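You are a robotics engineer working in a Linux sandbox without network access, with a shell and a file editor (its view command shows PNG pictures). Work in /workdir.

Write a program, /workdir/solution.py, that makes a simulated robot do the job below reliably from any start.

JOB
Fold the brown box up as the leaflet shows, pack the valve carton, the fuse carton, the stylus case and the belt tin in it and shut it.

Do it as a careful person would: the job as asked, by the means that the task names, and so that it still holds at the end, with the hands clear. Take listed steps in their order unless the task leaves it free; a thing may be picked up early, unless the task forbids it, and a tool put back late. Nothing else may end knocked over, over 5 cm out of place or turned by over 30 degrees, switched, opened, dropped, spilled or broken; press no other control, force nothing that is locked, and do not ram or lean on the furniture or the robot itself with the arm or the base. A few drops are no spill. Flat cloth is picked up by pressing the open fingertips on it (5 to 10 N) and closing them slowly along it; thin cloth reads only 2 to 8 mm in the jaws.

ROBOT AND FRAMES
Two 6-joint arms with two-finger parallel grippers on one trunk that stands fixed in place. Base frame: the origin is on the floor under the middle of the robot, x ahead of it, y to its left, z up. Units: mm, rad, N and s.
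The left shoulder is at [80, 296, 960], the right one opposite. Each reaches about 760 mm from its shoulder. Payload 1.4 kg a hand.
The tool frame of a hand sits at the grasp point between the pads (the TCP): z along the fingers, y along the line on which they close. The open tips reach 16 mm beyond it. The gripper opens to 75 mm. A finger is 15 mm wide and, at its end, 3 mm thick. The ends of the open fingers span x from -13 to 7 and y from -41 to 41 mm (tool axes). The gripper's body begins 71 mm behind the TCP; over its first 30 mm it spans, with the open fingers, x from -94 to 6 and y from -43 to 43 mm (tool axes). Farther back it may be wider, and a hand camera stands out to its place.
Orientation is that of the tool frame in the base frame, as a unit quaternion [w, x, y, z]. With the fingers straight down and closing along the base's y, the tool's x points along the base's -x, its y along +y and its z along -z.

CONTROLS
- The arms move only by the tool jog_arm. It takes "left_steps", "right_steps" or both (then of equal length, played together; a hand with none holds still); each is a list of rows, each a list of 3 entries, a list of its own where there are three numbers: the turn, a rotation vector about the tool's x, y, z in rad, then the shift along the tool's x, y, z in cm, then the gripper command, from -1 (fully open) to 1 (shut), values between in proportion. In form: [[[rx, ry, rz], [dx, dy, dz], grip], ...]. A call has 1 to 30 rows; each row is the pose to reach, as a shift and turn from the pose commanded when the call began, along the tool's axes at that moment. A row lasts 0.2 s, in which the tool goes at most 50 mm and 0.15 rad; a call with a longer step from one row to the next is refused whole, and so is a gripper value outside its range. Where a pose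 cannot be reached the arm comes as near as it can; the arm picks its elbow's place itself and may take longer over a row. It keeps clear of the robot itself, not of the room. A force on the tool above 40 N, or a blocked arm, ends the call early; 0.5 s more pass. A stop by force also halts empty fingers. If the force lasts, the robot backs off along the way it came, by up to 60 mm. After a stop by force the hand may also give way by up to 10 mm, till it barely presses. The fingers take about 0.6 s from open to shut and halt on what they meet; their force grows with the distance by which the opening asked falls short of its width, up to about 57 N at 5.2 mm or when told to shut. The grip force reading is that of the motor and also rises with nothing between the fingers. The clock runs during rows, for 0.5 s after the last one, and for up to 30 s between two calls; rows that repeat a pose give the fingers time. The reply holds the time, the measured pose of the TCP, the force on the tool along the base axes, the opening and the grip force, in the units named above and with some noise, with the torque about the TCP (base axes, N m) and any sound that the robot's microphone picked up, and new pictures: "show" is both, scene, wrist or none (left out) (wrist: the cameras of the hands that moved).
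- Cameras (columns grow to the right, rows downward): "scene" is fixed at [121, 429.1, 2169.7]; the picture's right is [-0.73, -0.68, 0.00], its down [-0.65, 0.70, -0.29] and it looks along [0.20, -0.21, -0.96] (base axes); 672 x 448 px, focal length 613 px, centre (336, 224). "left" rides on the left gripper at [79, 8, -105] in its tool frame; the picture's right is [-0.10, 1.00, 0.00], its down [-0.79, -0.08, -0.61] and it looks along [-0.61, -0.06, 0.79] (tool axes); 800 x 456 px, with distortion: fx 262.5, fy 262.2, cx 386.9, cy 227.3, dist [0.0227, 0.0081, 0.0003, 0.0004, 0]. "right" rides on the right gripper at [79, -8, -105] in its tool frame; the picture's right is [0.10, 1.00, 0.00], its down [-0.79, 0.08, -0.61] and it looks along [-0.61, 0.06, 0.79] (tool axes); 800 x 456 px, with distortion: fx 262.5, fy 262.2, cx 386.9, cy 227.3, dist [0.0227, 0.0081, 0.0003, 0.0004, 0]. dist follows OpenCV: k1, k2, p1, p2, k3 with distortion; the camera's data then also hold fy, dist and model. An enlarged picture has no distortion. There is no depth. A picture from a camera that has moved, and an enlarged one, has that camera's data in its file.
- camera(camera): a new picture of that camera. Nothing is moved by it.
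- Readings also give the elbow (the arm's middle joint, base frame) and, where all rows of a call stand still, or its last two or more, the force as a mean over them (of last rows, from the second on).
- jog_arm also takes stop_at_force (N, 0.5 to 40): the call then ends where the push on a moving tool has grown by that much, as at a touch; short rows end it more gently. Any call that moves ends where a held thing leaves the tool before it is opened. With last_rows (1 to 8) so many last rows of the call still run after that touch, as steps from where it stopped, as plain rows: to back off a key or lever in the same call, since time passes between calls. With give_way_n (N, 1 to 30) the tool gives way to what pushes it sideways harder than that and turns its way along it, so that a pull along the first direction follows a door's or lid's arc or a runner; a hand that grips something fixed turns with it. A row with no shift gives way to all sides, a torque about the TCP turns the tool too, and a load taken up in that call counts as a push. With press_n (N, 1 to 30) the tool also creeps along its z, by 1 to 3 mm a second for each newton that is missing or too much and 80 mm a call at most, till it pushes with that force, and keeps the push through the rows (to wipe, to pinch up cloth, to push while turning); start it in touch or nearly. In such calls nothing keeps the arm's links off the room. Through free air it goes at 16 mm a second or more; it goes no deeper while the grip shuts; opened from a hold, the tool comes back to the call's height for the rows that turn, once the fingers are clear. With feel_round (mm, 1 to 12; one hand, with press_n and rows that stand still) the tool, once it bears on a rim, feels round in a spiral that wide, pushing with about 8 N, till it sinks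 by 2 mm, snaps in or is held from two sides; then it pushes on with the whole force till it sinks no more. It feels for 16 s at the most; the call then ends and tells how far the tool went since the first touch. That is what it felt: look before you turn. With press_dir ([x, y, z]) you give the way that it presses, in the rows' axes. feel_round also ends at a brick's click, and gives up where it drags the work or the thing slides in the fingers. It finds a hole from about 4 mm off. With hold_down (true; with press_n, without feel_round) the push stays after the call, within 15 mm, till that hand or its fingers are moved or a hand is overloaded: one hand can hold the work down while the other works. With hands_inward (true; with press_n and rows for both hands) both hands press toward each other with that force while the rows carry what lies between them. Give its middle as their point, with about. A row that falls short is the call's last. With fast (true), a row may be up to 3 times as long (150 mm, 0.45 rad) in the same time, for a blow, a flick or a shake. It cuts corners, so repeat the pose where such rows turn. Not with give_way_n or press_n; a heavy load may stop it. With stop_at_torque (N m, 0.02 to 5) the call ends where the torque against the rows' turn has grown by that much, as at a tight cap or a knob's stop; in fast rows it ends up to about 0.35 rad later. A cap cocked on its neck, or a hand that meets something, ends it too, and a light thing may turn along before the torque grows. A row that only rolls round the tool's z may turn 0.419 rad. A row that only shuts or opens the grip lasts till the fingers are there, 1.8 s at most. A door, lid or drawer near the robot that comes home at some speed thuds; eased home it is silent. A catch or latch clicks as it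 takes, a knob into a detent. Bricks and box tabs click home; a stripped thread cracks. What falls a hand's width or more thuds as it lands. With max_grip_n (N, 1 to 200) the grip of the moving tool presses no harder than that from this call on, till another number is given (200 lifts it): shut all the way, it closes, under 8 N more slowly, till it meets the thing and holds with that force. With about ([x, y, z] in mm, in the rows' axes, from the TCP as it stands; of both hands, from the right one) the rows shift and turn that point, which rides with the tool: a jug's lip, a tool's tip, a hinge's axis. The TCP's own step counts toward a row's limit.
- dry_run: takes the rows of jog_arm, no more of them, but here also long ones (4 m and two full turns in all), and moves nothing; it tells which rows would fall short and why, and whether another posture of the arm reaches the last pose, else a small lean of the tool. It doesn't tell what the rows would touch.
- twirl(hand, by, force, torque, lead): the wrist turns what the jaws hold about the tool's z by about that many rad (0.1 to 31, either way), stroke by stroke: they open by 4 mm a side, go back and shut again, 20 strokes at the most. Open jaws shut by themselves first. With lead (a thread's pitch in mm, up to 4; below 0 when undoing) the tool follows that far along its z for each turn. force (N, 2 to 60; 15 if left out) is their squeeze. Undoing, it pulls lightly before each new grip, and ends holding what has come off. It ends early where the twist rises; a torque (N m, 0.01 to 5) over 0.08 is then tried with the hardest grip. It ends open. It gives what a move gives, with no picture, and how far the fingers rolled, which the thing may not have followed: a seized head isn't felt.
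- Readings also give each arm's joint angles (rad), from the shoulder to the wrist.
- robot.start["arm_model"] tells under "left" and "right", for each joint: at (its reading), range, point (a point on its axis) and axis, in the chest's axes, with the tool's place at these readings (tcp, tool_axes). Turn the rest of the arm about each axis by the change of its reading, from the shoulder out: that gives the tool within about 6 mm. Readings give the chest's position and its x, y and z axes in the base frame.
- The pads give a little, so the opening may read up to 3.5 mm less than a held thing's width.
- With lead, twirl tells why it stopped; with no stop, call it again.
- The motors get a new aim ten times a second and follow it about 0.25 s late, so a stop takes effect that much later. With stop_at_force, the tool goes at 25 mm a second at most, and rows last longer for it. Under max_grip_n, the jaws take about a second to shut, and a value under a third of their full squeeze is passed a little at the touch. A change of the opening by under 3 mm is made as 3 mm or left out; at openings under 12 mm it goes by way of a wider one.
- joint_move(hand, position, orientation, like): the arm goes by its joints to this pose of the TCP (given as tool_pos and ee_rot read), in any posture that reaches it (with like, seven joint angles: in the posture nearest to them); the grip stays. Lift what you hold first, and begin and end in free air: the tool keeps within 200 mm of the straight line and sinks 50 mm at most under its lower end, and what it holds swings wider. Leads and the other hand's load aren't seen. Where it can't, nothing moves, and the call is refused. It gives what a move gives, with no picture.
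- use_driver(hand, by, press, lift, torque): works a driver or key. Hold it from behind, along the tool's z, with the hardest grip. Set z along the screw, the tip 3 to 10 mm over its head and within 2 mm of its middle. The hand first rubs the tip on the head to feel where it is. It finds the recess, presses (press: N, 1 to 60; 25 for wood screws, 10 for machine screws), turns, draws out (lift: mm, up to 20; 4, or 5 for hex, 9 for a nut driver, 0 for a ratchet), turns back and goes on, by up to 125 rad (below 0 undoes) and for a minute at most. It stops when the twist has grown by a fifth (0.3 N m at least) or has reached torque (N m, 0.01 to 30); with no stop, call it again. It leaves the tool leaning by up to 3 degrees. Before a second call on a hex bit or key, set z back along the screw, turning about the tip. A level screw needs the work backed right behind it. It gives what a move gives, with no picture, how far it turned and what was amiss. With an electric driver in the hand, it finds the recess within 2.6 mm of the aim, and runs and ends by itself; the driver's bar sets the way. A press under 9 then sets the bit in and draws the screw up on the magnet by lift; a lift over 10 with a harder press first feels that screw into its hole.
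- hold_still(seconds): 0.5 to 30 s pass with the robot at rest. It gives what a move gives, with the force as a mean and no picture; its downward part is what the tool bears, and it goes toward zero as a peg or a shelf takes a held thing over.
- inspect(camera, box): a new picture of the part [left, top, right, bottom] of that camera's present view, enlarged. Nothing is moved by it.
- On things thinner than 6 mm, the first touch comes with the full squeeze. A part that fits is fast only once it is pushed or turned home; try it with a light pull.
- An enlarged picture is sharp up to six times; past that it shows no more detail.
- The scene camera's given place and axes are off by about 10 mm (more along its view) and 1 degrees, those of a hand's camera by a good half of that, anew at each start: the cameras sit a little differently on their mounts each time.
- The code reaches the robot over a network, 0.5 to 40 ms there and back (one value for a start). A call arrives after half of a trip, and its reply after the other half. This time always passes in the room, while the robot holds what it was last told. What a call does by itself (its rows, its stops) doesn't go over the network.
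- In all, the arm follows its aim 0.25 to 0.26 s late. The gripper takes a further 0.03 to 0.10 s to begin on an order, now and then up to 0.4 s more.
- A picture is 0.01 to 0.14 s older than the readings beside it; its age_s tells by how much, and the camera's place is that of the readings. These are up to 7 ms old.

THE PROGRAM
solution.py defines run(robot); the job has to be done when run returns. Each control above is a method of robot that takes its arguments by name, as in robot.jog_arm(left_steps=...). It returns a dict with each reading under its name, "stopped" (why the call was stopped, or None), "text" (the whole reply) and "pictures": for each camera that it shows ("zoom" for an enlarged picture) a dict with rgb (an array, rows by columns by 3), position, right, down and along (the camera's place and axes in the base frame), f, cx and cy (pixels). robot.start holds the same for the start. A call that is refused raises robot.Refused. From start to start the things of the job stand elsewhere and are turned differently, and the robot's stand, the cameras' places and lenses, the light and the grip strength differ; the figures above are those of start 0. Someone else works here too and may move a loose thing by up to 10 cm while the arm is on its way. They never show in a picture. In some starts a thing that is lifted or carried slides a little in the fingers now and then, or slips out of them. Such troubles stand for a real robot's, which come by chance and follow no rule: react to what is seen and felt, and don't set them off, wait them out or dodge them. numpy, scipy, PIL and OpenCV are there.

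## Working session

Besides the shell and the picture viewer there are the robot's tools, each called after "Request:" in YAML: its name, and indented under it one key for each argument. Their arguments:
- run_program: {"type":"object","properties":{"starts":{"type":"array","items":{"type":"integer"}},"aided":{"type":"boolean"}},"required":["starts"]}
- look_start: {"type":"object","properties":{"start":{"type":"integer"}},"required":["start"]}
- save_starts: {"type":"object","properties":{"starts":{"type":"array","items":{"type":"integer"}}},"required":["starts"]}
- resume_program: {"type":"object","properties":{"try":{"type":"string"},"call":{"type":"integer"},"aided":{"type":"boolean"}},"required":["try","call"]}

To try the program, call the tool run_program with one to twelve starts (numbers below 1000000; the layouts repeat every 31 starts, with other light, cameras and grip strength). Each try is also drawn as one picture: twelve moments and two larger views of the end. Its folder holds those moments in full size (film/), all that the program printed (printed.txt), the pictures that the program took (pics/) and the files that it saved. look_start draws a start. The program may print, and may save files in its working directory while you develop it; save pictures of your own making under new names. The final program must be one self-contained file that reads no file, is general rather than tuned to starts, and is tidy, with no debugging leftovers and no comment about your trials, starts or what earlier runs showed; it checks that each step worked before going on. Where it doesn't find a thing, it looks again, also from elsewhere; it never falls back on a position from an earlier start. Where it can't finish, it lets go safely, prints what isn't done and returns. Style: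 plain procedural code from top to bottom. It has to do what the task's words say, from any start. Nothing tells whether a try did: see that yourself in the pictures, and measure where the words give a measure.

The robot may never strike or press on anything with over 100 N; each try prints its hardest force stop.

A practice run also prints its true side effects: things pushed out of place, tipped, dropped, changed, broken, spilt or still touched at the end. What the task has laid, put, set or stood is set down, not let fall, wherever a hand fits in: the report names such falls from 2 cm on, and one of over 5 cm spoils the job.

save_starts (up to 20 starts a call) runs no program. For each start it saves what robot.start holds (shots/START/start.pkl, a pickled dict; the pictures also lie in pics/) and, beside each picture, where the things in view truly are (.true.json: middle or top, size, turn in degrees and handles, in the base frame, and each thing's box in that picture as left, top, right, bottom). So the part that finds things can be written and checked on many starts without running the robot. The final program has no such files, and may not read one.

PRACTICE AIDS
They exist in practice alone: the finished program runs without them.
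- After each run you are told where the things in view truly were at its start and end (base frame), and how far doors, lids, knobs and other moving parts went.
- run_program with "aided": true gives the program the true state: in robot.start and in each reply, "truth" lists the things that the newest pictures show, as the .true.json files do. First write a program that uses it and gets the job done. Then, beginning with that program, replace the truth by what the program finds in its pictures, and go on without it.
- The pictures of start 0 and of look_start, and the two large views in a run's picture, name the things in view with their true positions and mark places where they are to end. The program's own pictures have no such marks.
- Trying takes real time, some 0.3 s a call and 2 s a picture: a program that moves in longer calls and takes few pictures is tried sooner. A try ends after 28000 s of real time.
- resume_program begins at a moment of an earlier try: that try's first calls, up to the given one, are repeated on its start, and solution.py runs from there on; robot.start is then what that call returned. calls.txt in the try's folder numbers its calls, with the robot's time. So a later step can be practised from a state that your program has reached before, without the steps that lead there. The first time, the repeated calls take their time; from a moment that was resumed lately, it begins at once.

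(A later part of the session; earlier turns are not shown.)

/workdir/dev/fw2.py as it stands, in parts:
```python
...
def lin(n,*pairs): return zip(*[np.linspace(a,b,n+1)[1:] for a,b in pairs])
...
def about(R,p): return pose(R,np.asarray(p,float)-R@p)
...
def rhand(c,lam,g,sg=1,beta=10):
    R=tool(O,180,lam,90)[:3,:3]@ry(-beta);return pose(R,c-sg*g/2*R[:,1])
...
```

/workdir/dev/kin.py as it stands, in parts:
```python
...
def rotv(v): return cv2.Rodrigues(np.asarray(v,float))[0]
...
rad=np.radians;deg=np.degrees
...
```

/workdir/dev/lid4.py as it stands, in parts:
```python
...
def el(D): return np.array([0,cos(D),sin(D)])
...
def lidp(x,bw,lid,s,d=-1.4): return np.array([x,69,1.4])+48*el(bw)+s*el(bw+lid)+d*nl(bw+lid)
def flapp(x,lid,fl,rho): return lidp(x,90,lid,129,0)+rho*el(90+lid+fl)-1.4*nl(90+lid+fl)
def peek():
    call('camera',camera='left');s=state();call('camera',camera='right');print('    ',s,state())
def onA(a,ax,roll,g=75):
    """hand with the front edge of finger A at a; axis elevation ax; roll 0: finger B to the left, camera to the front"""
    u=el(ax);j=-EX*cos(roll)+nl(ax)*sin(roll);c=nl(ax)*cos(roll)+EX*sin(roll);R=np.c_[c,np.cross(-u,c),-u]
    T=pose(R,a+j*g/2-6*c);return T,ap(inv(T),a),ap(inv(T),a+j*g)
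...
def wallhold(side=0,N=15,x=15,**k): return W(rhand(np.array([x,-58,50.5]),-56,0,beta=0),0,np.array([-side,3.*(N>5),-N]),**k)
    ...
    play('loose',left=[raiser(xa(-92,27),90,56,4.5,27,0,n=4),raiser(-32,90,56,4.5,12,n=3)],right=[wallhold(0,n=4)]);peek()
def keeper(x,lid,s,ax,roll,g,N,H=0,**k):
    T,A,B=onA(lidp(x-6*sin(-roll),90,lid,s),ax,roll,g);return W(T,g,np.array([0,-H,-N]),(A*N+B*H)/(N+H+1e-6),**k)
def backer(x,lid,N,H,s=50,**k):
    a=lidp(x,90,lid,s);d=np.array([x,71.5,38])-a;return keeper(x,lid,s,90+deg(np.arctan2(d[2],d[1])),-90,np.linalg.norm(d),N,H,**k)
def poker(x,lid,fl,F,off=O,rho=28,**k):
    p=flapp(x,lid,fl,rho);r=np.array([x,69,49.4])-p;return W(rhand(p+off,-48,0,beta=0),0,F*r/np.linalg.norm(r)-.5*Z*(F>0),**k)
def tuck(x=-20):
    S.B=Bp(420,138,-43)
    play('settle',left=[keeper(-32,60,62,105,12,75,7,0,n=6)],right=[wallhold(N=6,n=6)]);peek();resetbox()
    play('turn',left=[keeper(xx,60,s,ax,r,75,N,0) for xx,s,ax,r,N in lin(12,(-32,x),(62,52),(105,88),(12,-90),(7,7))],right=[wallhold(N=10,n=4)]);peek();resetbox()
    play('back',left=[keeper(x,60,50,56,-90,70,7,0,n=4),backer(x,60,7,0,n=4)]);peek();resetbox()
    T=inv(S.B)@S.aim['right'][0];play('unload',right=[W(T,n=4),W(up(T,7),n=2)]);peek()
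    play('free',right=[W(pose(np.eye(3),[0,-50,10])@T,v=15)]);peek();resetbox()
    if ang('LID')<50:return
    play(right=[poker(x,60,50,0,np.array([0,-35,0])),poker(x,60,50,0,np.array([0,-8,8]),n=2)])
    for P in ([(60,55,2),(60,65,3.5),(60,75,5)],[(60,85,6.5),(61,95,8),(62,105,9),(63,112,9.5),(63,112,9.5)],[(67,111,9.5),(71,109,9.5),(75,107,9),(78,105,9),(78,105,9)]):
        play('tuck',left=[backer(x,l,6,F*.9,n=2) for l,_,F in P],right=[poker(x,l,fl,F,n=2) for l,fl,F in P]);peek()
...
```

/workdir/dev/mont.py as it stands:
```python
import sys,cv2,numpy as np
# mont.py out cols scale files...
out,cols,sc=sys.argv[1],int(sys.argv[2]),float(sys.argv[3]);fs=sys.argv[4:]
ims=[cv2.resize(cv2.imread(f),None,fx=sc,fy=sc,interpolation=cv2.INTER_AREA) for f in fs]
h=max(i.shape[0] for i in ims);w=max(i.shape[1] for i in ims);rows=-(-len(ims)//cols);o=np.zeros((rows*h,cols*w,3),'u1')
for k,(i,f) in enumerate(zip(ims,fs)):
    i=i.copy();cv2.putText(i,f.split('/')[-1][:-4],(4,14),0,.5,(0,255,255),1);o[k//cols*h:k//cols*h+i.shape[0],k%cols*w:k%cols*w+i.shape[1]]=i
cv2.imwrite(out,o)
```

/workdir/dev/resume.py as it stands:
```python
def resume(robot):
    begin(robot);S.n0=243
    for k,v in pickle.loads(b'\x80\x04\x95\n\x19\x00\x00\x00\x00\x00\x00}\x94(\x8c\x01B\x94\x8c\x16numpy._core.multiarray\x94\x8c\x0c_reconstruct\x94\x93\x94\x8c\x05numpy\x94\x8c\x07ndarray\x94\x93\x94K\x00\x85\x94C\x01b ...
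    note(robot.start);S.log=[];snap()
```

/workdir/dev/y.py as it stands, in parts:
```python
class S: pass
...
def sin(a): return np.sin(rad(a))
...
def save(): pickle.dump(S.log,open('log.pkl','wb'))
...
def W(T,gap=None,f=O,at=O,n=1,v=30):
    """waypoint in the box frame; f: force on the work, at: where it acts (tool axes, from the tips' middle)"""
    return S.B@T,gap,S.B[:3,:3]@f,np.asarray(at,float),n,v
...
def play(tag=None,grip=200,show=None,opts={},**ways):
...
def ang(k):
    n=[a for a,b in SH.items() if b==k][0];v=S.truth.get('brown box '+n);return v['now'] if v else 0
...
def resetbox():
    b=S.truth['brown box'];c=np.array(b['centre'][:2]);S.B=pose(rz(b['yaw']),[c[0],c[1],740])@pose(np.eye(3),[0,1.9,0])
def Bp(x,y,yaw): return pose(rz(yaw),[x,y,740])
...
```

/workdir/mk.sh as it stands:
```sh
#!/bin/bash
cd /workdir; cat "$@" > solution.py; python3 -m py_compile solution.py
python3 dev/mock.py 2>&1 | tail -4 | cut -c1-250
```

```bash
cd /workdir; cat dev/ops2.py dev/e15.py dev/e21.py dev/e23.py dev/pin.py dev/e11.py dev/e12.py dev/e20.py
```

```text
class Flap:
    def __init__(s,key,H,out,L,cam,h='left'):
        s.key=key;s.H=np.r_[H,0];s.out=out;s.u=azv(out);s.L=L;s.cam=cam;s.h=h;s.y=np.sign(s.P(0,0,0)[:3,1]@s.u)
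    def P(s,d,a,g,z=2.8): return tool(s.H+s.u*(-d+g/2*cos(a))+Z*(z+g/2*sin(a)),s.cam,a,s.out+180)
    def W(s,d,a,g,N=0,push=0,z=2.8,ask=None,share=1,**k): return W(s.P(d,a,g,z),g if ask is None else ask,-N*Z-push*s.u,[0,-s.y*g/2*share,0],**k)
    def G(s,th,r): return tool(s.H+[0,0,1.4]+r*(Z*sin(th)+s.u*cos(th)),s.cam,th-90,s.out+180)
    def go(s,tag,ways,**k): return play(tag,**{s.h:ways},**k)
def stuck(f,d,t0,a0,a):
    """flap angle and gap when the edge, met at angle t0 with tilt a0, stays on the same spot of the finger"""
    e=-(d+f.L*cos(t0))*sin(a0)+f.L*sin(t0)*cos(a0);th=a+deg(np.arcsin(min(1,(e+d*sin(a))/f.L)));return th,d*cos(a)+f.L*cos(th-a)
def land(f,d,a,N,share=1):
    f.go(None,[f.W(d,a,75,z=12,v=15),f.W(d,a,75,z=8,n=2)])
    f.go(None,[f.W(d,a,75,z=2,n=3),f.W(d,a,75,3,z=2,n=2,share=share),f.W(d,a,75,N,n=4,share=share)])
def ratchet(f,d,t0,tilt,N=22,F=12,push=3,n=6):
    _,g=stuck(f,d,t0,-2.5,-2.5)
    f.go('close',[f.W(d,-2.5,g,N,push,ask=0,share=.5),f.W(d,-2.5,g,N,push,ask=0,share=.5,n=4)],grip=F)
    ways=[f.W(d,a,stuck(f,d,t0,-2.5,a)[1],N,push,ask=0) for a in np.linspace(-2.5,tilt,n+1)[1:]];th=stuck(f,d,t0,-2.5,tilt)[0]
    f.go(f'tilt th{th:.0f}',ways,grip=F)
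    f.go('back',[f.W(d,tilt-5,75,10,n=2),f.W(d,-2.5,75,10,n=4,share=.5),f.W(d,-2.5,75,N,n=2,share=.5)]);return .57*(th-9)
def over(f,d,a0,a1,N=24,F=20,push=4,top=138):
    g1=d*sin(180-top)/sin(top-a1)-4
    f.go('over',[f.W(d,a,g,N,push*s,ask=g-4) for s,a,g in zip(np.minimum(1,np.linspace(.3,2,10)),np.minimum(a1,np.linspace(a0,a1+(a1-a0)*.5,10)),np.linspace(72,g1,10))]+[f.W(d,a1,g1,N,push,ask=g1-4,n=2)],grip=F)
    f.go('open',[f.W(d,a1,75,12,n=5),f.W(d,a0,75,0,z=6,n=3)])
def lift(f,tilts=(16,28),F=12,N=21):
    d=min(27,75-f.L-7);travel(f.h,f.P(d,-2.5,75,30),75);land(f,d,-2.5,N,.4);t=0
    for a in tilts:t=ratchet(f,d,t,a,N,F)
    f.go(None,[f.W(d,-2.5,75,0,z=3,n=3)]);resetbox()
def face(f,t0,lam=20):
    L=f.L;a=min(18,(L*sin(t0)-1.5)/cos(lam));ax=f.u*sin(lam)+Z*cos(lam);y=-f.u*cos(lam)+Z*sin(lam)
    def at(th,g,off=O): return tool(f.H+L*(f.u*cos(th)+Z*sin(th))-a*ax+y*g/2+off,f.cam,-lam,f.out+180)
    need=lambda th:(a*cos(th+lam)+2.8)/sin(th+lam)
    f.go(None,[W(at(t0,60,f.u*14+Z*8),60,v=12),W(at(t0,60,f.u*10),60,n=2),W(at(t0,need(t0)+8),need(t0)+8,n=6)])
    f.go('shut',[W(at(th,need(th)),need(th)-3 if need(th)>11 else 0) for th in np.linspace(t0,90-lam,7)]+[W(f.G(90-lam,L-a),0),W(f.G(90-lam,L-a),0,n=2)]);return L-a
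def carry(f,r,B,th=86):
    A=S.B;n=nsteps(A,B,20,.08);f.go('carry',[W(f.G(th,r),n=2)]+[W(inv(A)@between(A,B,k/n)@f.G(th,r)) for k in range(1,n+1)]);S.B=B
def fold(f,B1=None,B2=None,top=138,lam=20,**k):
    lift(f,**k);r=face(f,max(8,ang(f.key)),lam)
    if B1 is not None:carry(f,r,B1)
    for c in range(3):
        f.go('fold',[W(f.G(t,r)) for t in np.r_[np.arange(84,top,6.5),top,top]])
        f.go(None,[W(f.G(t,r)) for t in np.r_[np.arange(top,84,-6.5),84]])
    if B2 is not None:carry(f,r,B2)
    f.go(None,[W(f.G(82,r),30),W(f.G(82,r),30,n=2)])
    f.go('off',[W(f.G(82,r+35),v=12)]);resetbox()
def hold(h,p,cam,lean=0,toward=None,N=15,gap=0):
    T=tool([*p,3.5],cam,lean,cam if toward is None else toward);travel(h,up(T,30),gap);play('hold',**{h:[W(up(T,8),v=15),W(T,n=3),W(T,f=-3*Z,n=2),W(T,f=-N*Z,n=3)]});return T
def unhold(h,T): play(**{h:[W(T,n=3),W(up(T,70))]})
def ear(h,sx,sy,side=84,top=140,times=3):
    u=np.array([sx*cos(side),0,sin(side)]);w=np.array([-sx*sin(side),0,cos(side)]);e0=np.array([0,sy,0.]);H=np.array([96.5*sx,65.8*sy,1.4]);rho=32 if sx<0 else 42
    def at(psi):
        e=e0*cos(psi)+w*sin(psi);x=e*sx;return pose(np.c_[x,np.cross(-u,x),-u],H+u*23+e*rho)
    travel(h,up(at(0),45),36);play('grip',**{h:[W(at(0),v=15),W(at(0)),W(at(0),0),W(at(0),0,n=3)]})
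    for c in range(times):
        play('ear',**{h:[W(at(p)) for p in np.arange(6 if c==0 else 86,top+1,6)]+[W(at(top))]})
        play(**{h:[W(at(p)) for p in np.arange(top,79,-6)]})
    play('off',**{h:[W(at(80),30),W(at(80),30,n=2),W(up(at(80),45),v=15)]})
def roll(h='right',beta=15,x=0,show=None):
    def T(y,z,lam,g):
        R=tool(O,180,lam,-90)[:3,:3]@ry(-beta);j=R[:,1]*np.sign(R[1,1]);return pose(R,np.array([x,y,z])-j*g/2)
    arc=lambda r,a:(-69-r*cos(a)-2*sin(a),1.4+r*sin(a)-2*cos(a))
    travel(h,T(-185,25,50,0),0)
    play('under',**{h:[W(T(-182,7,50,0),v=8),W(T(-160,7,50,0),v=5)]})
    play('wall',**{h:[W(T(*arc(r,a),lam,0)) for r,a,lam in zip(np.interp(np.arange(14),[0,4,8,13],[88,72,72,84]),np.linspace(10,92,14),np.linspace(50,25,14))]})
    top=lambda s,a:(-66+s*sin(a)-2*cos(a),50+s*cos(a)+2*sin(a))
    play('top',**{h:[W(T(*top(34,a),lam,g),g,f=np.array([0,5*max(0,cos(a)),-6*sin(a)])) for a,lam,g in zip(np.linspace(10,90,9),np.linspace(25,15,9),np.linspace(10,60,9))]})
    if show:zoomat([0,-60,20],100)
    play('down',**{h:[W(T(*top(s,a),lam,g),g,f=np.array([0,0,-8.])) for s,a,lam,g in zip(np.linspace(33,28,5),np.linspace(100,140,5),np.linspace(12,0,5),np.linspace(58,34,5))]})
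    if show:zoomat([0,-60,20],100)
    play('squeeze',**{h:[W(T(-70.4+g,z,0,g),g if g>12 else 0,f=np.array([0,0,-4.])) for g,z in ((24,26),(18,24),(13,22),(10,20),(10,20),(10,20),(10,20))]})
    play('open',**{h:[W(T(-53,20,0,25),25,n=3),W(T(-53,75,0,25),v=15)]})
def run(robot):
    resume(robot);x=5
    P=lambda y,z:np.array([x,y,z]);top=lambda a,b,c,s:wallpt(x,a,b,c,s)-1.4*nv(a+b+c)
    step=lambda c,l,g,sg,n:(rhand(c,l,g,sg),g,[0,sg*g/2,0],n)
    L=lambda N,Fy=0,**k:W(sidegrip(92),f=np.array([0,-Fy,-N]),**k)
    try:
        F=follow('right',[step(top(90,95,c,28),-15,50,1,nv(185+c*.5)) for c in (15,25,35)],4,12,tag='IW')
        c=top(90,95,35,28)
        play('narrow',right=[rtip(c,l,g,F*nv(200)) for l,g in lin(4,(-15,-5),(50,37))])
        F=follow('right',[step(P(-34,z),-5,37,1,-Z) for z in (24,18,12,6,3)],F,16,tag='plunge')
        call('camera',camera='right')
        mid=lambda g,z,l,D,ask:W(rhand(np.array([x,-70.4+g/2,z]),l,0),ask,np.array([0,0,-D]))
        play('squeeze',right=[mid(g,4,-3,0,0) for g in (37,30,20,10,10,10,10)],show='wrist')
        play('open',right=[W(rhand(np.array([x,-65.5,10]),0,0),25,n=3),W(rhand(np.array([x,-65.5,80]),0,0),v=15)],show='wrist')
        play('off',left=[L(0,n=2),W(sidegrip(88),30,n=3),W(up(sidegrip(88),60),v=15)],show='both')
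    finally: save()
def fold1(f,B1=None,B2=None,top=92,lam=20,**k):
    lift(f,**k);r=face(f,max(8,ang(f.key)),lam);e=78
    if B1 is not None:carry(f,r,B1,e)
    f.go('fold',[W(f.G(t,r)) for t in np.r_[np.arange(e+4,top,6.5),top,top]])
    f.go(None,[W(f.G(t,r)) for t in np.r_[np.arange(top,e,-6.5),e]])
    if B2 is not None:carry(f,r,B2,e)
    f.go(None,[W(f.G(e,r),30),W(f.G(e,r),30,n=2)])
    f.go('off',[W(f.G(e,r+35),v=12)]);resetbox()
def backwall(B2,top=84):
    T=rhand(np.array([0,-65.5,26]),0,0,beta=20);travel('left',up(T,42),40,z=90);play('grip',left=[W(T,v=12),W(T),W(T,0),W(T,n=3)])
    A=S.B;B=Bp(385,150,3);play('carry',left=[W(inv(A)@between(A,B,k/6)@T) for k in range(1,7)]);S.B=B
    def way(a,N):
        U=about(rx(-a),[0,69,1.4])@T;return W(U,0,-N*Z,ap(inv(U),[0,112,0]))
    play('tip',left=[way(a,min(12,a)) for a in np.r_[4:top+1:4,top]])
    play('down',left=[way(a,max(0,(a-40)/4)) for a in np.arange(top,-1,-6)])
    A=S.B;B=B2;play('carry',left=[W(inv(A)@between(A,B,k/14)@T) for k in range(1,15)]);S.B=B
    play('let',left=[W(T,n=2),W(T,30,n=3),W(up(T,45),v=15)],show='both');resetbox()
def run(robot):
    resume(robot);resetbox()
    try:
        travel('right',tool([120,-380,150],180));resetbox()
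        fold1(Flap('LW',[-92.2,195],180,41,270),Bp(322,155,-22),N=20,tilts=(18,30))
        fold1(Flap('RW',[92.2,195],0,41,270),None,None,lam=14,tilts=(20,36),N=18)
        fold1(Flap('FL',[-10,246],90,39.6,180),None,Bp(385,150,-19),lam=25,tilts=(18,30),N=20,top=112)
        backwall(Bp(350,120,-55))
    finally: save()
def refold(f,B=None,top=128):
    travel('left',tool(f.H+f.u*10+Z*65,f.cam,-10,f.out+180),60,z=70);r=face(f,ang(f.key),10)
    if B is not None:carry(f,r,B,78)
    f.go('fold',[W(f.G(t,r)) for t in np.r_[np.arange(84,top,6.5),top,top]])
    f.go(None,[W(f.G(t,r)) for t in np.r_[np.arange(top,74,-6.5),74]]+[W(f.G(74,r),30),W(f.G(74,r),n=2),W(f.G(74,r+35),v=12),W(f.P(32,12,75,45),75)]);peek();resetbox()
    f.go(None,[f.W(32,12,75,z=8,v=12),f.W(46,16,75,z=7,n=3)]);flatten(f,d=46,times=1);peek()
def backwall(B2,top=84):
    T=rhand(np.array([0,-65.5,26]),0,0,beta=20);travel('left',up(T,42),40,z=90);play('grip',left=[W(T,v=12),W(T),W(T,0),W(T,n=3)])
    A=S.B;B=Bp(385,150,3);play('carry',left=[W(inv(A)@between(A,B,k/6)@T) for k in range(1,7)]);S.B=B
    def way(a,N):
        U=about(rx(-a),[0,69,1.4])@T;return W(U,0,-N*Z,ap(inv(U),[0,112,0]))
    for c in range(2):
        play('tip',left=[way(a,min(12,a)) for a in np.r_[4+20*c:top+1:4,top]])
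        play('down',left=[way(a,max(0,(a-40)/4)) for a in np.arange(top,23-24*c,-6)])
    A=S.B;B=B2;play('carry',left=[W(inv(A)@between(A,B,k/14)@T) for k in range(1,15)]);S.B=B
    play('let',left=[W(T,n=2),W(T,30,n=3),W(up(T,45),v=15)],show='both');resetbox()
def run(robot):
    resume(robot);resetbox()
    try:
        refold(Panel('LW',[-92.2,190],180,41,270),Bp(318,160,-18));refold(Panel('RW',[92.2,190],0,41,270))
        backwall(Bp(410,140,-35))
    finally: save()
class Panel:
    def __init__(s,key,H,out,L,cam,slant=0,h='left'):
        s.key=key;s.H=np.r_[H,0];s.out=out;s.u=azv(out);s.L=L;s.cam=cam;s.h=h;s.slant=slant;s.y=np.sign(tool(O,cam)[:3,1]@s.u)
    def P(s,d,a,g,z=2.8):
        return tool(s.H+s.u*(-d+g/2*cos(a))+Z*(z+g/2*sin(a)),s.cam,a,s.out+180)@pose(ry(-s.slant),O)@pose(np.eye(3),[0,0,-6*abs(sin(s.slant))])
    def W(s,d,a,g,N=0,push=0,z=2.8,ask=None,share=1,**k): return W(s.P(d,a,g,z),g if ask is None else ask,-N*Z-push*s.u,[0,-s.y*g/2*share,0],**k)
    def to(s,d,u,z,N,**k): return s.W(d,deg(np.arctan2(z-2.8,u+d)),min(75,np.hypot(u+d,z-2.8)),N,**k)
    def go(s,tag,ways,**k): return play(tag,**{s.h:ways},**k)
def reland(f,d,a,N,share=.4):
    f.go(None,[f.W(d,a,75,z=7,n=2),f.W(d,a,75,z=6,n=2),f.W(d,a,75,3,z=2,n=2,share=share),f.W(d,a,75,N,n=3,share=share)])
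def ratchet2(f,d,t0,tilt,N=19,F=12,push=3):
    _,g=stuck(f,d,t0,-2.5,-2.5);reland(f,d,-2.5,N)
    f.go('close',[f.W(d,-2.5,g,N,push,ask=0,share=.5),f.W(d,-2.5,g,N,push,ask=0,share=.5,n=4)],grip=F)
    f.go('tilt',[f.W(d,a,stuck(f,d,t0,-2.5,a)[1],N,push,ask=0) for a in np.linspace(-2.5,tilt,7)[1:]],grip=F)
    f.go('back',[f.W(d,tilt-5,75,10,n=2),f.W(d,-2.5,75,5,n=4,share=.5)])
def over2(f,t0,N=19):
    d=75-6-f.L*cos(t0);reland(f,d,0,N,.7)
    f.go('over',[f.W(d,a,stuck(f,d,t0,0,a)[1]-4,N,3,n=2 if a==0 else 1) for a in (0,5,10,15,20,25,30)]+[f.W(d,a,g,N,3) for a,g in lin(6,(30,34),(stuck(f,d,t0,0,30)[1]-4,24))]+[f.W(d,34,24,N,3,n=2)])
    f.go('open',[f.W(d,30,50,12,n=3),f.W(d,18,75,8,n=3)])
def flatten(f,d=45,N=16,times=3):
    reland(f,d,16,N,1)
    arc=[(12,24),(3,27),(-6,26),(-13,22.5),(-19,18),(-24,13)]
    for c in range(times):
        f.go('crease',[f.to(d,u,z,N,push=2) for u,z in arc]+[f.to(d+3,-27,9,N,share=0),f.to(d+10,-28,6,N,share=-.5),f.to(d+10,-28,4,N+3,share=-1,n=3)])
        f.go('ease',[f.to(d+5,-27,9,N,share=0)]+[f.to(d,u,z,N*.8) for u,z in arc[::-1]]+[f.to(d,22,22,N*.8,n=2)])
    f.go('off',[f.to(d,22,22,0,n=2),f.W(d,10,75,z=55,v=15)]);resetbox()
def crease(f,tilts=(18,32)):
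    d=min(27,75-f.L-7);travel(f.h,f.P(d,-2.5,75,25),75)
    for a in tilts:ratchet2(f,d,max(0,ang(f.key)),a)
    over2(f,max(20,ang(f.key)));flatten(f)
def stroke(f,t0=0,tilt=34,N=19):
    d=min(24,75-8-f.L*cos(t0));g=d+f.L*cos(t0);reland(f,d,-2.5,N)
    f.go('close',[f.W(d,-2.5,g-4,N,2,share=.5),f.W(d,-2.5,g-4,N,3,share=.5,n=2)])
    ways=[]
    for s in np.arange(1,9)/8:
        a=-2.5+s*(tilt+2.5);dd=d-3-s*(d-9);ways.append(f.W(dd,a,stuck(f,dd,t0,-2.5,a)[1],N,3))
    f.go('stroke',ways);peek()
    f.go('back',[f.W(dd,tilt-5,75,8,n=3),f.W(d,0,75,0,z=7,n=4)]);peek()
def peek(): call('camera',camera='left');print('    ',state())
def G(s,th,r): return tool(s.H+[0,0,1.4]+r*(Z*sin(th)+s.u*cos(th)),s.cam,th-90,s.out+180)
Panel.G=G
def crease(f,lam=20,top=122):
    travel(f.h,f.P(24,-2.5,75,25),75);stroke(f);resetbox()
    if ang(f.key)<17:stroke(f,ang(f.key));resetbox()
    r=face(f,max(8,ang(f.key)),lam)
    f.go('fold',[W(f.G(t,r)) for t in np.r_[np.arange(84,top,6.5),top,top]])
    f.go(None,[W(f.G(t,r)) for t in np.r_[np.arange(top,74,-6.5),74]]+[W(f.G(74,r),30),W(f.G(74,r),n=2),W(f.G(74,r+35),v=12),W(f.P(45,16,75,45),75)]);peek();resetbox()
    flatten(f);peek()
def run(robot):
    begin(robot)
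    try:
        fold(Flap('LS',[-96.5,0],180,48,90),Bp(358,160,12),Bp(350,160,5),N=20)
        fold(Flap("RS",[96.5,0],0,48,90),None,Bp(388,165,-17),lam=14,tilts=(20,36),N=18)
        T=hold('right',(75,-155),180,45,-90)
        ear('left',-1,-1);travel('left',tool([0,60,90],180))
        unhold('right',T);resetbox()
        T=hold('right',(-70,-155),180,45,-90)
        ear('left',1,-1);ear('left',1,1);ear('left',-1,1)
        unhold('right',T);travel('right',tool([-60,-330,120],180));resetbox();zoomat([0,0,0],130)
        f=Flap('IW',[15,-118],-90,50,0+180);lift(f,(20,32),F=14,N=21);f.go('off',[f.W(20,0,75,z=60)])
        T=hold('left',(40,15),180,38,90,N=20)
        roll(show=1);unhold('left',T);zoomat([0,0,0],130)
    finally: save()
def run(robot):
    resume(robot)
    try:
        travel('left',tool([0,60,90],180))
        T=inv(S.B)@S.aim['right'][0];unhold('right',T);resetbox()
        T=hold('right',(0,-158),180,45,-80)
        ear('left',1,-1);ear('left',1,1);ear('left',-1,1)
        unhold('right',T);travel('right',tool([60,-330,120],180));resetbox();zoomat([0,0,0],130)
        f=Flap('IW',[15,-118],-90,50,0+180);lift(f,(20,32),F=14,N=21);f.go('off',[f.W(20,0,75,z=60)])
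        T=hold('left',(40,15),180,38,90,N=20)
        roll(show=1);unhold('left',T);zoomat([0,0,0],130)
    finally: save()
def run(robot):
    resume(robot);x=-30;T=inv(S.B)@S.aim['right'][0]
    L=lambda b,s,l,g,Fz,Fy=0,**k:W(rhand(lidpt(x,90,b,s),l,g,1,8),g,np.array([0,Fy,-Fz]),[0,g/2,0],**k)
    try:
        play('slide',left=[L(56,66,45,75,4,2,n=8),L(56,66,45,75,4.5,0,n=3)],show='wrist')
        play('away',right=[W(T,n=2),W(T@pose(np.eye(3),[0,0,-110]),v=20)]);call('camera',camera='right');print('   ',state())
        play('over',left=[L(60,66,25,75,5,n=4),L(64,66,-5,75,5,n=6)],show='wrist');call('camera',camera='right');print('   ',state())
        play('pinch',left=[L(64,66,-5,g,5.5) for g in (70,66,62,58,54,50,50)],show='wrist');call('camera',camera='right');print('   ',state())
        play('in',left=[L(76,66,-12,50,6,n=6)],show='wrist');call('camera',camera='right');print('   ',state())
        play('open',left=[L(77,66,-12,75,6,n=4),L(78,66,22,75,6,n=6)],show='wrist');call('camera',camera='right');print('   ',state())
        play('shut',left=[L(90,66,15,75,8,n=6)]);call('camera',camera='right');print(state())
        play('press',left=[L(90,66,15,75,20,n=6)]);call('camera',camera='right');print(state())
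        play('off',left=[L(90,66,15,75,0,n=5),W(up(rhand(lidpt(x,90,90,66),15,75,1,8),110),v=12)],show='both');call('hold_still',seconds=5);call('camera',camera='right');print(state())
    finally: save()
```

```bash
cd /workdir; ls runs/063_start2 runs/063_start2/pics runs/063_start2/film; python3 dev/mont.py pics/m.png 2 0.9 $(ls runs/063_start2/pics/*.png | tail -2)
```

```text
runs/063_start2:
calls.txt
film
film.png
log.pkl
pics
printed.txt
solution.py

runs/063_start2/film:
00_515s.png
01_515s.png
02_515s.png
03_515s.png
04_515s.png
05_515s.png
06_522s.png
07_522s.png
08_522s.png
09_522s.png
10_522s.png
11_522s.png

runs/063_start2/pics:
300_right.json
300_right.png
302_left.json
302_left.png
303_right.json
303_right.png
305_left.json
305_left.png
306_right.json
306_right.png
```

View /workdir/pics/m.png

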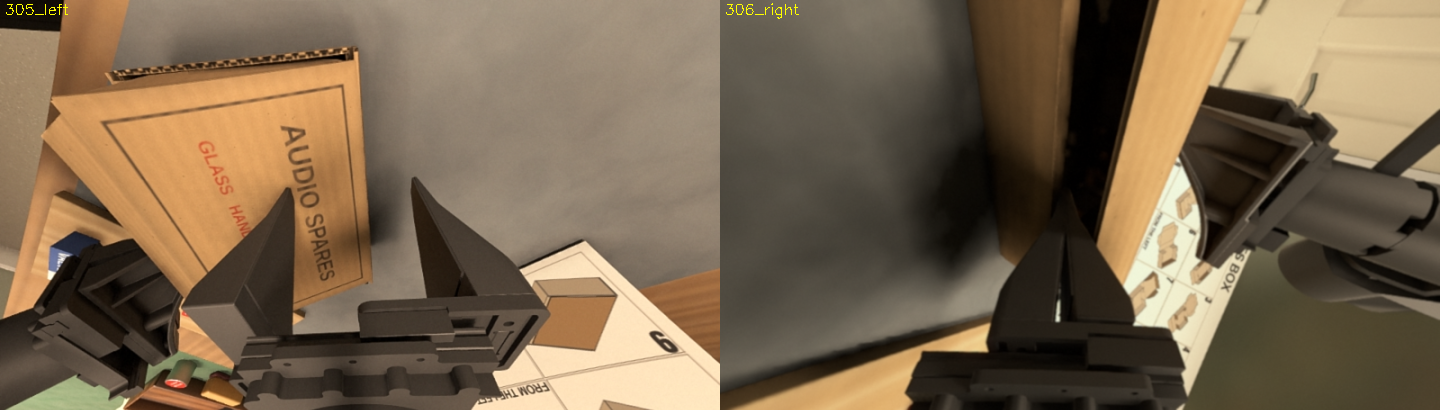

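View /workdir/pics/leaf.png

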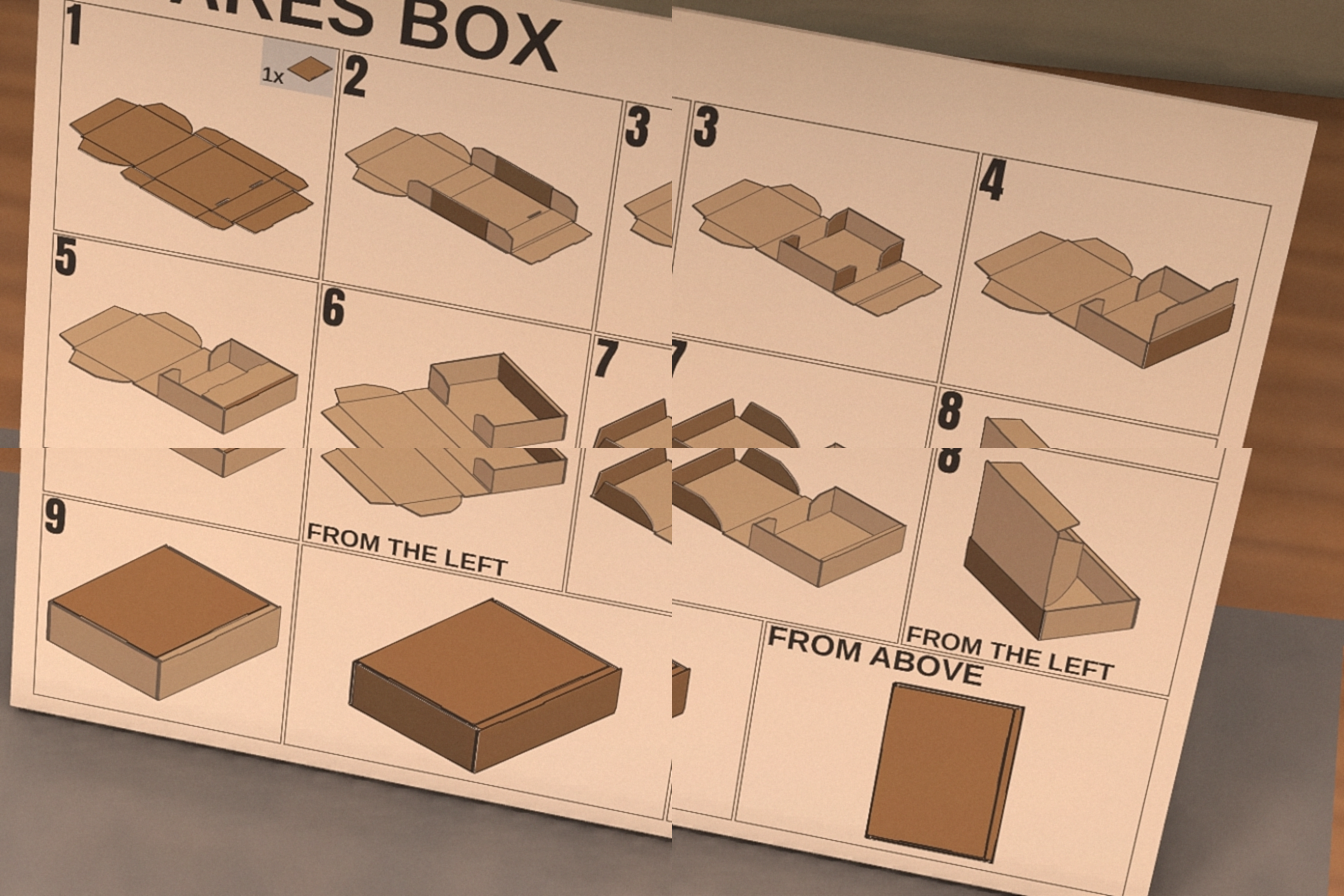

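```bash
cd /workdir; python3 - <<'E'
s=open('dev/lid4.py').read()
s=s.replace("""def keeper(x,lid,s,ax,roll,g,N,H=0,**k):
    T,A,B=onA(lidp(x-6*sin(-roll),90,lid,s),ax,roll,g);return""","""def keeper(x,lid,s,ax,roll,g,N,H=0,beta=0,**k):
    a=lidp(x-6*sin(-roll),90,lid,s);T,A,B=onA(a,ax,roll,g);T=about(rotv(T[:3,1]*rad(-beta)),a)@T;return""")
s=s.replace("np.linalg.norm(d),N,H,**k)","np.linalg.norm(d),N,H,beta=14,**k)")
s=s.replace("keeper(x,60,50,56,-90,70,7,0,n=4),backer(x,60,7,0,n=4)","keeper(x,60,50,56,-90,70,5.5,0,beta=14,n=4),backer(x,60,5.5,0,n=4)")
s=s.replace("""    S.B=Bp(420,138,-43)
    play('settle',left=[keeper(-32,60,62,105,12,75,7,0,n=6)],right=[wallhold(N=6,n=6)]);peek();resetbox()
    play('turn',left=[keeper(xx,60,s,ax,r,75,N,0) for xx,s,ax,r,N in lin(12,(-32,x),(62,52),(105,88),(12,-90),(7,7))],right=[wallhold(N=10,n=4)]);peek();resetbox()
""","""    resetbox()
""")
open('dev/lid4.py','w').write(s)
E
cat runs/063_start2/calls.txt | tail -8; python3 dev/res.py 063_start2 249 243; ./mk.sh dev/kin.py dev/y.py dev/ops2.py dev/fw2.py dev/resume.py dev/lid4.py
```

```text
242 515.2 s camera
243 515.3 s camera
244 517.1 s jog_arm
245 517.1 s camera
246 517.1 s camera
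247 522.3 s jog_arm
248 522.3 s camera
249 522.4 s camera
mock ok 3 calls 20 rows
```

```bash
cd /workdir; sed -i "s/    if ang('LID')<50:return/    if 0<ang('LID')<50:return/" dev/lid4.py; ./mk.sh dev/kin.py dev/y.py dev/ops2.py dev/fw2.py dev/resume.py dev/lid4.py
```

```text
mock ok 7 calls 50 rows
```

Request:
resume_program:
  try: "063_start2"
  call: 249
  aided: true

```text
start 2: the program ran to its end; ended at 537 s after 19 calls; force stops 0; side effects: spares box lid is still touched; picture: runs/064_start2/film.png
truly, at the start (base frame, mm): brown box middle [432.0, 160.0, 741.0], turned 8.0 degrees; valve carton middle [302.0, -117.0, 762.0], turned -84.0 degrees; brown box inside top [432.0, 162.0, 743.0], turned 8.0 degrees; fuse carton middle [371.0, -142.0, 762.0], turned -99.0 degrees; stylus case middle [442.0, -107.0, 760.0], turned -78.0 degrees; belt tin middle [516.0, -137.0, 759.0], turned -90.0 degrees; brown box left side middle [313.0, 143.0, 741.0], turned to 0.0 degrees (shut 90.0, open 0.0); brown box left front ear middle [327.0, 49.0, 741.0], turned to -0.0 degrees (shut 90.0, open 0.0); brown box left back ear middle [300.0, 235.0, 741.0], turned to 0.0 degrees (shut 90.0, open 0.0); brown box front wall middle [446.0, 68.0, 741.0], turned to -0.0 degrees (shut 90.0, open 0.0); brown box wall top middle [449.0, 40.0, 741.0], turned to -0.0 degrees (shut 90.0, open 0.0); brown box back wall middle [419.0, 252.0, 741.0], turned to -0.0 degrees (shut 90.0, open 0.0); brown box inner wall middle [453.0, 14.0, 741.0], turned to -0.0 degrees (shut 90.0, open 0.0); brown box left lid wing middle [298.0, 327.0, 741.0], turned to 0.0 degrees (shut 90.0, open 0.0); putty tin middle [520.0, -375.0, 757.0], turned -100.0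 degrees; brown box lid middle [407.0, 339.0, 741.0], turned to -0.0 degrees (shut 90.0, open 0.0)
truly, at the end (base frame, mm): brown box middle [394.0, 110.0, 741.0], turned -37.0 degrees; valve carton middle [302.0, -117.0, 762.0], turned -84.0 degrees; fuse carton middle [371.0, -142.0, 762.0], turned -99.0 degrees; stylus case middle [442.0, -107.0, 760.0], turned -78.0 degrees; belt tin middle [516.0, -137.0, 759.0], turned -90.0 degrees; brown box lid middle [398.0, 116.0, 808.0], turned to 72.6 degrees (shut 90.0, open 0.0); brown box back wall middle [435.0, 165.0, 766.0], turned to 90.5 degrees (shut 90.0, open 0.0); brown box left back ear middle [378.0, 205.0, 766.0], turned to 90.0 degrees (shut 90.0, open 0.0); brown box lid flap middle [350.0, 53.0, 818.0], turned to 43.4 degrees (shut 90.0, open 0.0); brown box wall top middle [354.0, 57.0, 790.0], turned to 82.9 degrees (shut 90.0, open 0.0); brown box left lid wing middle [319.0, 166.0, 792.0], turned to 87.1 degrees (shut 90.0, open 0.0); brown box inner wall middle [356.0, 60.0, 767.0], turned to 96.2 degrees (shut 90.0, open 0.0); brown box front wall middle [352.0, 55.0, 766.0], turned to 89.4 degrees (shut 90.0, open 0.0); brown box left side middle [317.0, 169.0, 766.0], turned to 88.8 degrees (shut 90.0, open 0.0); brown box left front ear middle [300.0, 99.0, 766.0], turned to 89.6 degrees (shut 90.0, open 0.0); brown box right side middle [471.0, 51.0, 766.0], turned to 88.9 degrees (shut 90.0, open 0.0)
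truly, parts that move: brown box left side turns from 90 (shut) to 0 (open) degrees: 0 at the start, 0 to 88.9 on the way, 88.8 at the end; brown box left front ear turns from 90 (shut) to 0 (open) degrees: -0 at the start, -0 to 89.6 on the way, 89.6 at the end; brown box left back ear turns from 90 (shut) to 0 (open) degrees: 0 at the start, 0 to 90.1 on the way, 90 at the end; brown box front wall turns from 90 (shut) to 0 (open) degrees: -0 at the start, -0 to 89.5 on the way, 89.4 at the end; brown box wall top turns from 90 (shut) to 0 (open) degrees: -0 at the start, -0 to 82.9 on the way, 82.9 at the end; brown box back wall turns from 90 (shut) to 0 (open) degrees: -0 at the start, -0 to 90.5 on the way, 90.5 at the end; brown box inner wall turns from 90 (shut) to 0 (open) degrees: -0 at the start, -0 to 96.3 on the way, 96.2 at the end; brown box left lid wing turns from 90 (shut) to 0 (open) degrees: 0 at the start, 0 to 87.1 on the way, 87.1 at the end
#250 back L d[-8.2  3.4 -8.9] F[2 1 2] g58.8/1  LS89 RS89 LB89 RB89 FW90 WT83 IW96 BW88 LID70 LW87 RW87 FL44 box419,137,741,y-41,t0
      
#253 unload R d[-1.4 -2.5 -3.5] F[ 0  1 -3] g0.0/38  LF90
      
#256 free R d[ 0.3 -1.6 -0.6] F[0 1 0] g0.0/39 
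      
#260 tuck L d[ -6.6 -10.5 -10.2] F[5 7 1] g58.8/0 R d[3.6 8.5 6.1] F[ 1 -2  0] g0.0/39  BW90 LID67 box416,131,741,y-40,t0
      
#263 tuck L d[ -8.8 -32.7  -6.9] F[1 2 0] g58.8/0 R d[ 8.6 21.9 20.7] F[-1 -3  2] g0.0/38  LID65 box400,115,741,y-38,t0
      
#266 tuck L d[ -9.4 -38.7  -2.4] F[-3 -1  2] g55.9/0 R d[ 6.9 28.9 36. ] F[-1 -1  1] g0.0/39  LID73 box394,110,741,y-37,t0
```

```bash
cd /workdir; ls runs/064_start2/pics; python3 dev/mont.py pics/m.png 3 0.6 $(ls runs/064_start2/pics/*.png | tail -9)
```

```text
307_right.json
307_right.png
309_left.json
309_left.png
310_right.json
310_right.png
312_left.json
312_left.png
313_right.json
313_right.png
315_left.json
315_left.png
316_right.json
316_right.png
319_left.json
319_left.png
320_right.json
320_right.png
322_left.json
322_left.png
323_right.json
323_right.png
325_left.json
325_left.png
326_right.json
326_right.png
```

View /workdir/pics/m.png

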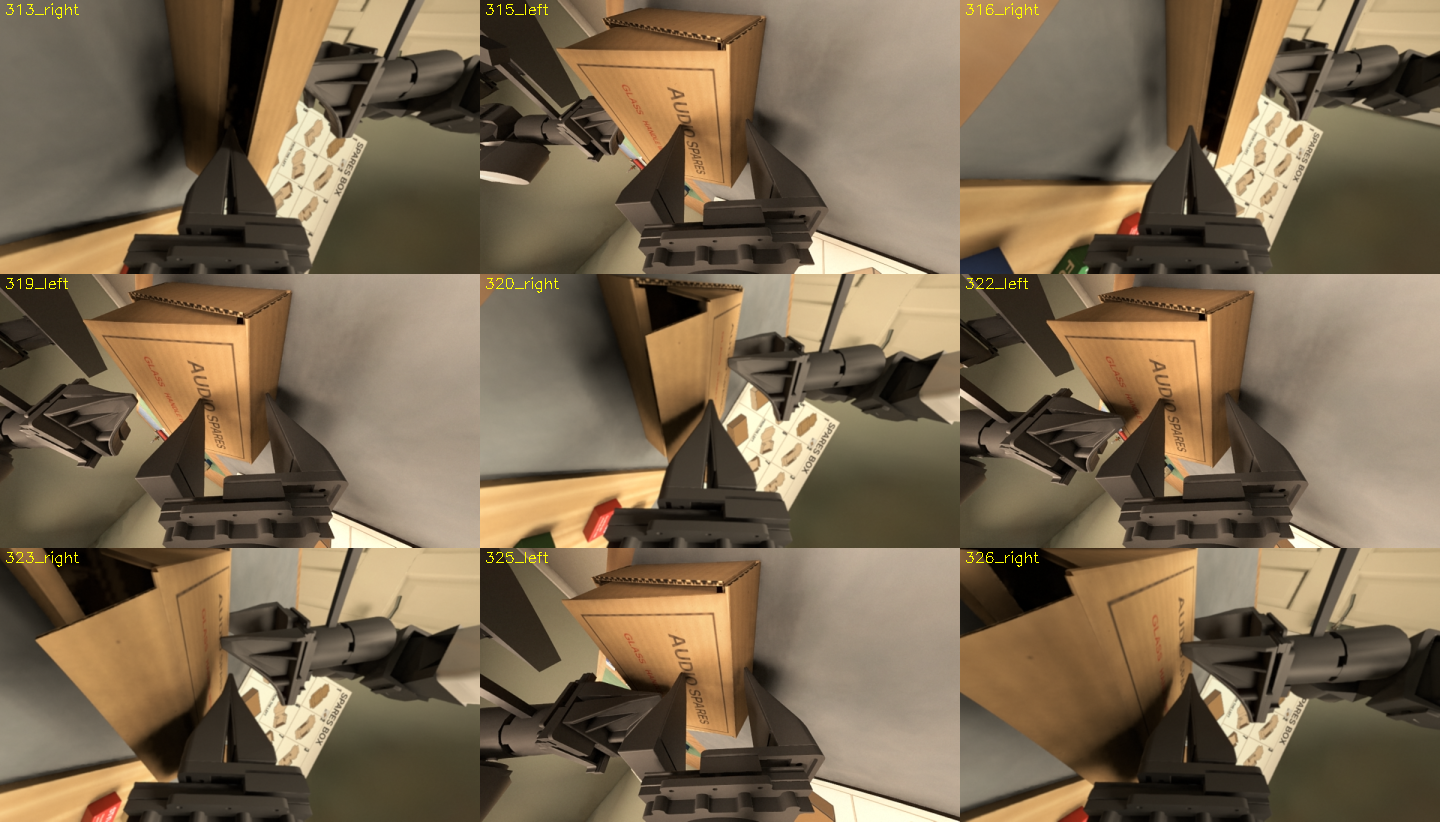

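View /workdir/runs/064_start2/film.png

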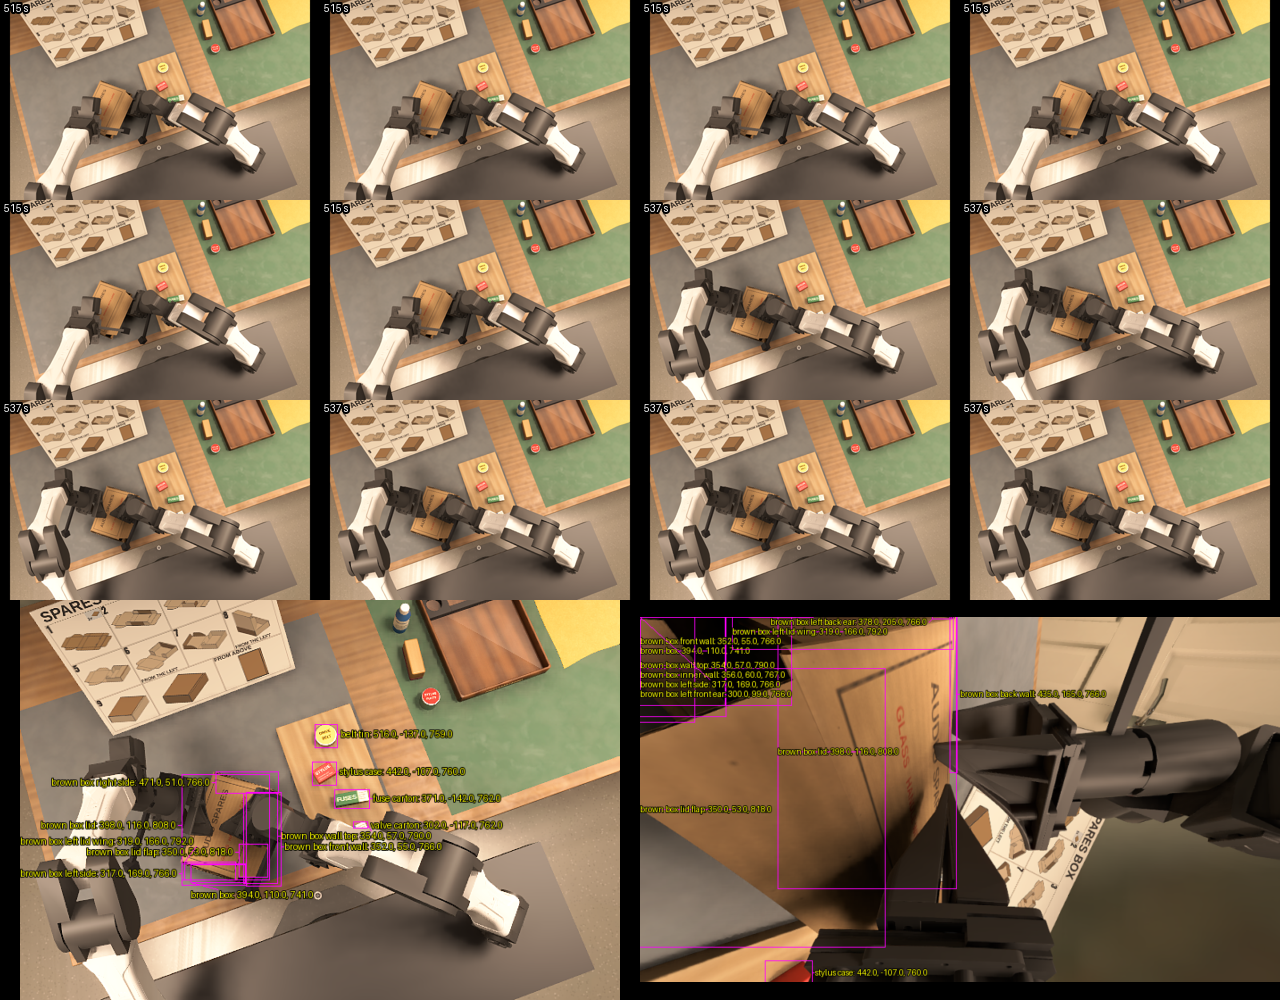

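```bash
cd /workdir; python3 dev/res.py 064_start2 258 249; python3 - <<'E'
s=open('dev/lid4.py').read()
s=s[:s.index('def tuck(')]+'''def edger(x,lid,fl,F,e=12,off=O,ax=None,**k):
    """closed fingers, the outer face on the flap's free edge, the tip e beyond it"""
    ax=ax or max(100,lid+fl-90+24);p=flapp(x,lid,fl,39.6);r=np.array([x,69,49.4])-p
    return W(rhand(p+off-e*el(ax-10)-np.array([0,2.3,0]),90-ax,0,beta=0),0,F*r/np.linalg.norm(r),**k)
def tuck(x=-20):
    resetbox()
    play('relax',left=[backer(x,60,3.5,0,n=4)]);peek();resetbox();l0=ang('LID') or 66
    play(right=[edger(x,l0,44,0,off=np.array([0,-25,0]),n=2),edger(x,l0,44,0,off=np.array([0,-6,0]),n=3)]);peek()
    for P in ([(l0,46,1.5),(l0,52,2.5),(65,60,3.5),(64,68,4)],[(63,76,4.5),(62,85,5),(62,95,5.5),(62,105,6),(62,112,6.5),(62,112,6.5)]):
        play('tuck',left=[backer(x,l,4,F*.8,n=2) for l,_,F in P],right=[edger(x,l,fl,F,n=2) for l,fl,F in P]);peek()
    if 0<ang('FL')<95:return
    play('tip',left=[backer(x,63,4.5,6,n=6)],right=[poker(x,63,112,8,rho=30,n=6)]);peek()
    P=[(67,111,8),(71,109,8),(75,107,8),(78,105,8),(78,105,8)]
    play('in',left=[backer(x,l,6,F*.8,n=2) for l,_,F in P],right=[poker(x,l,fl,F,rho=30-(l-63)*.6,n=2) for l,fl,F in P]);peek()
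def run(robot):
    resume(robot)
    try: tuck()
    finally: save()
'''
open('dev/lid4.py','w').write(s)
E
./mk.sh dev/kin.py dev/y.py dev/ops2.py dev/fw2.py dev/resume.py dev/lid4.py
```

```text
mock ok 4 calls 34 rows
```

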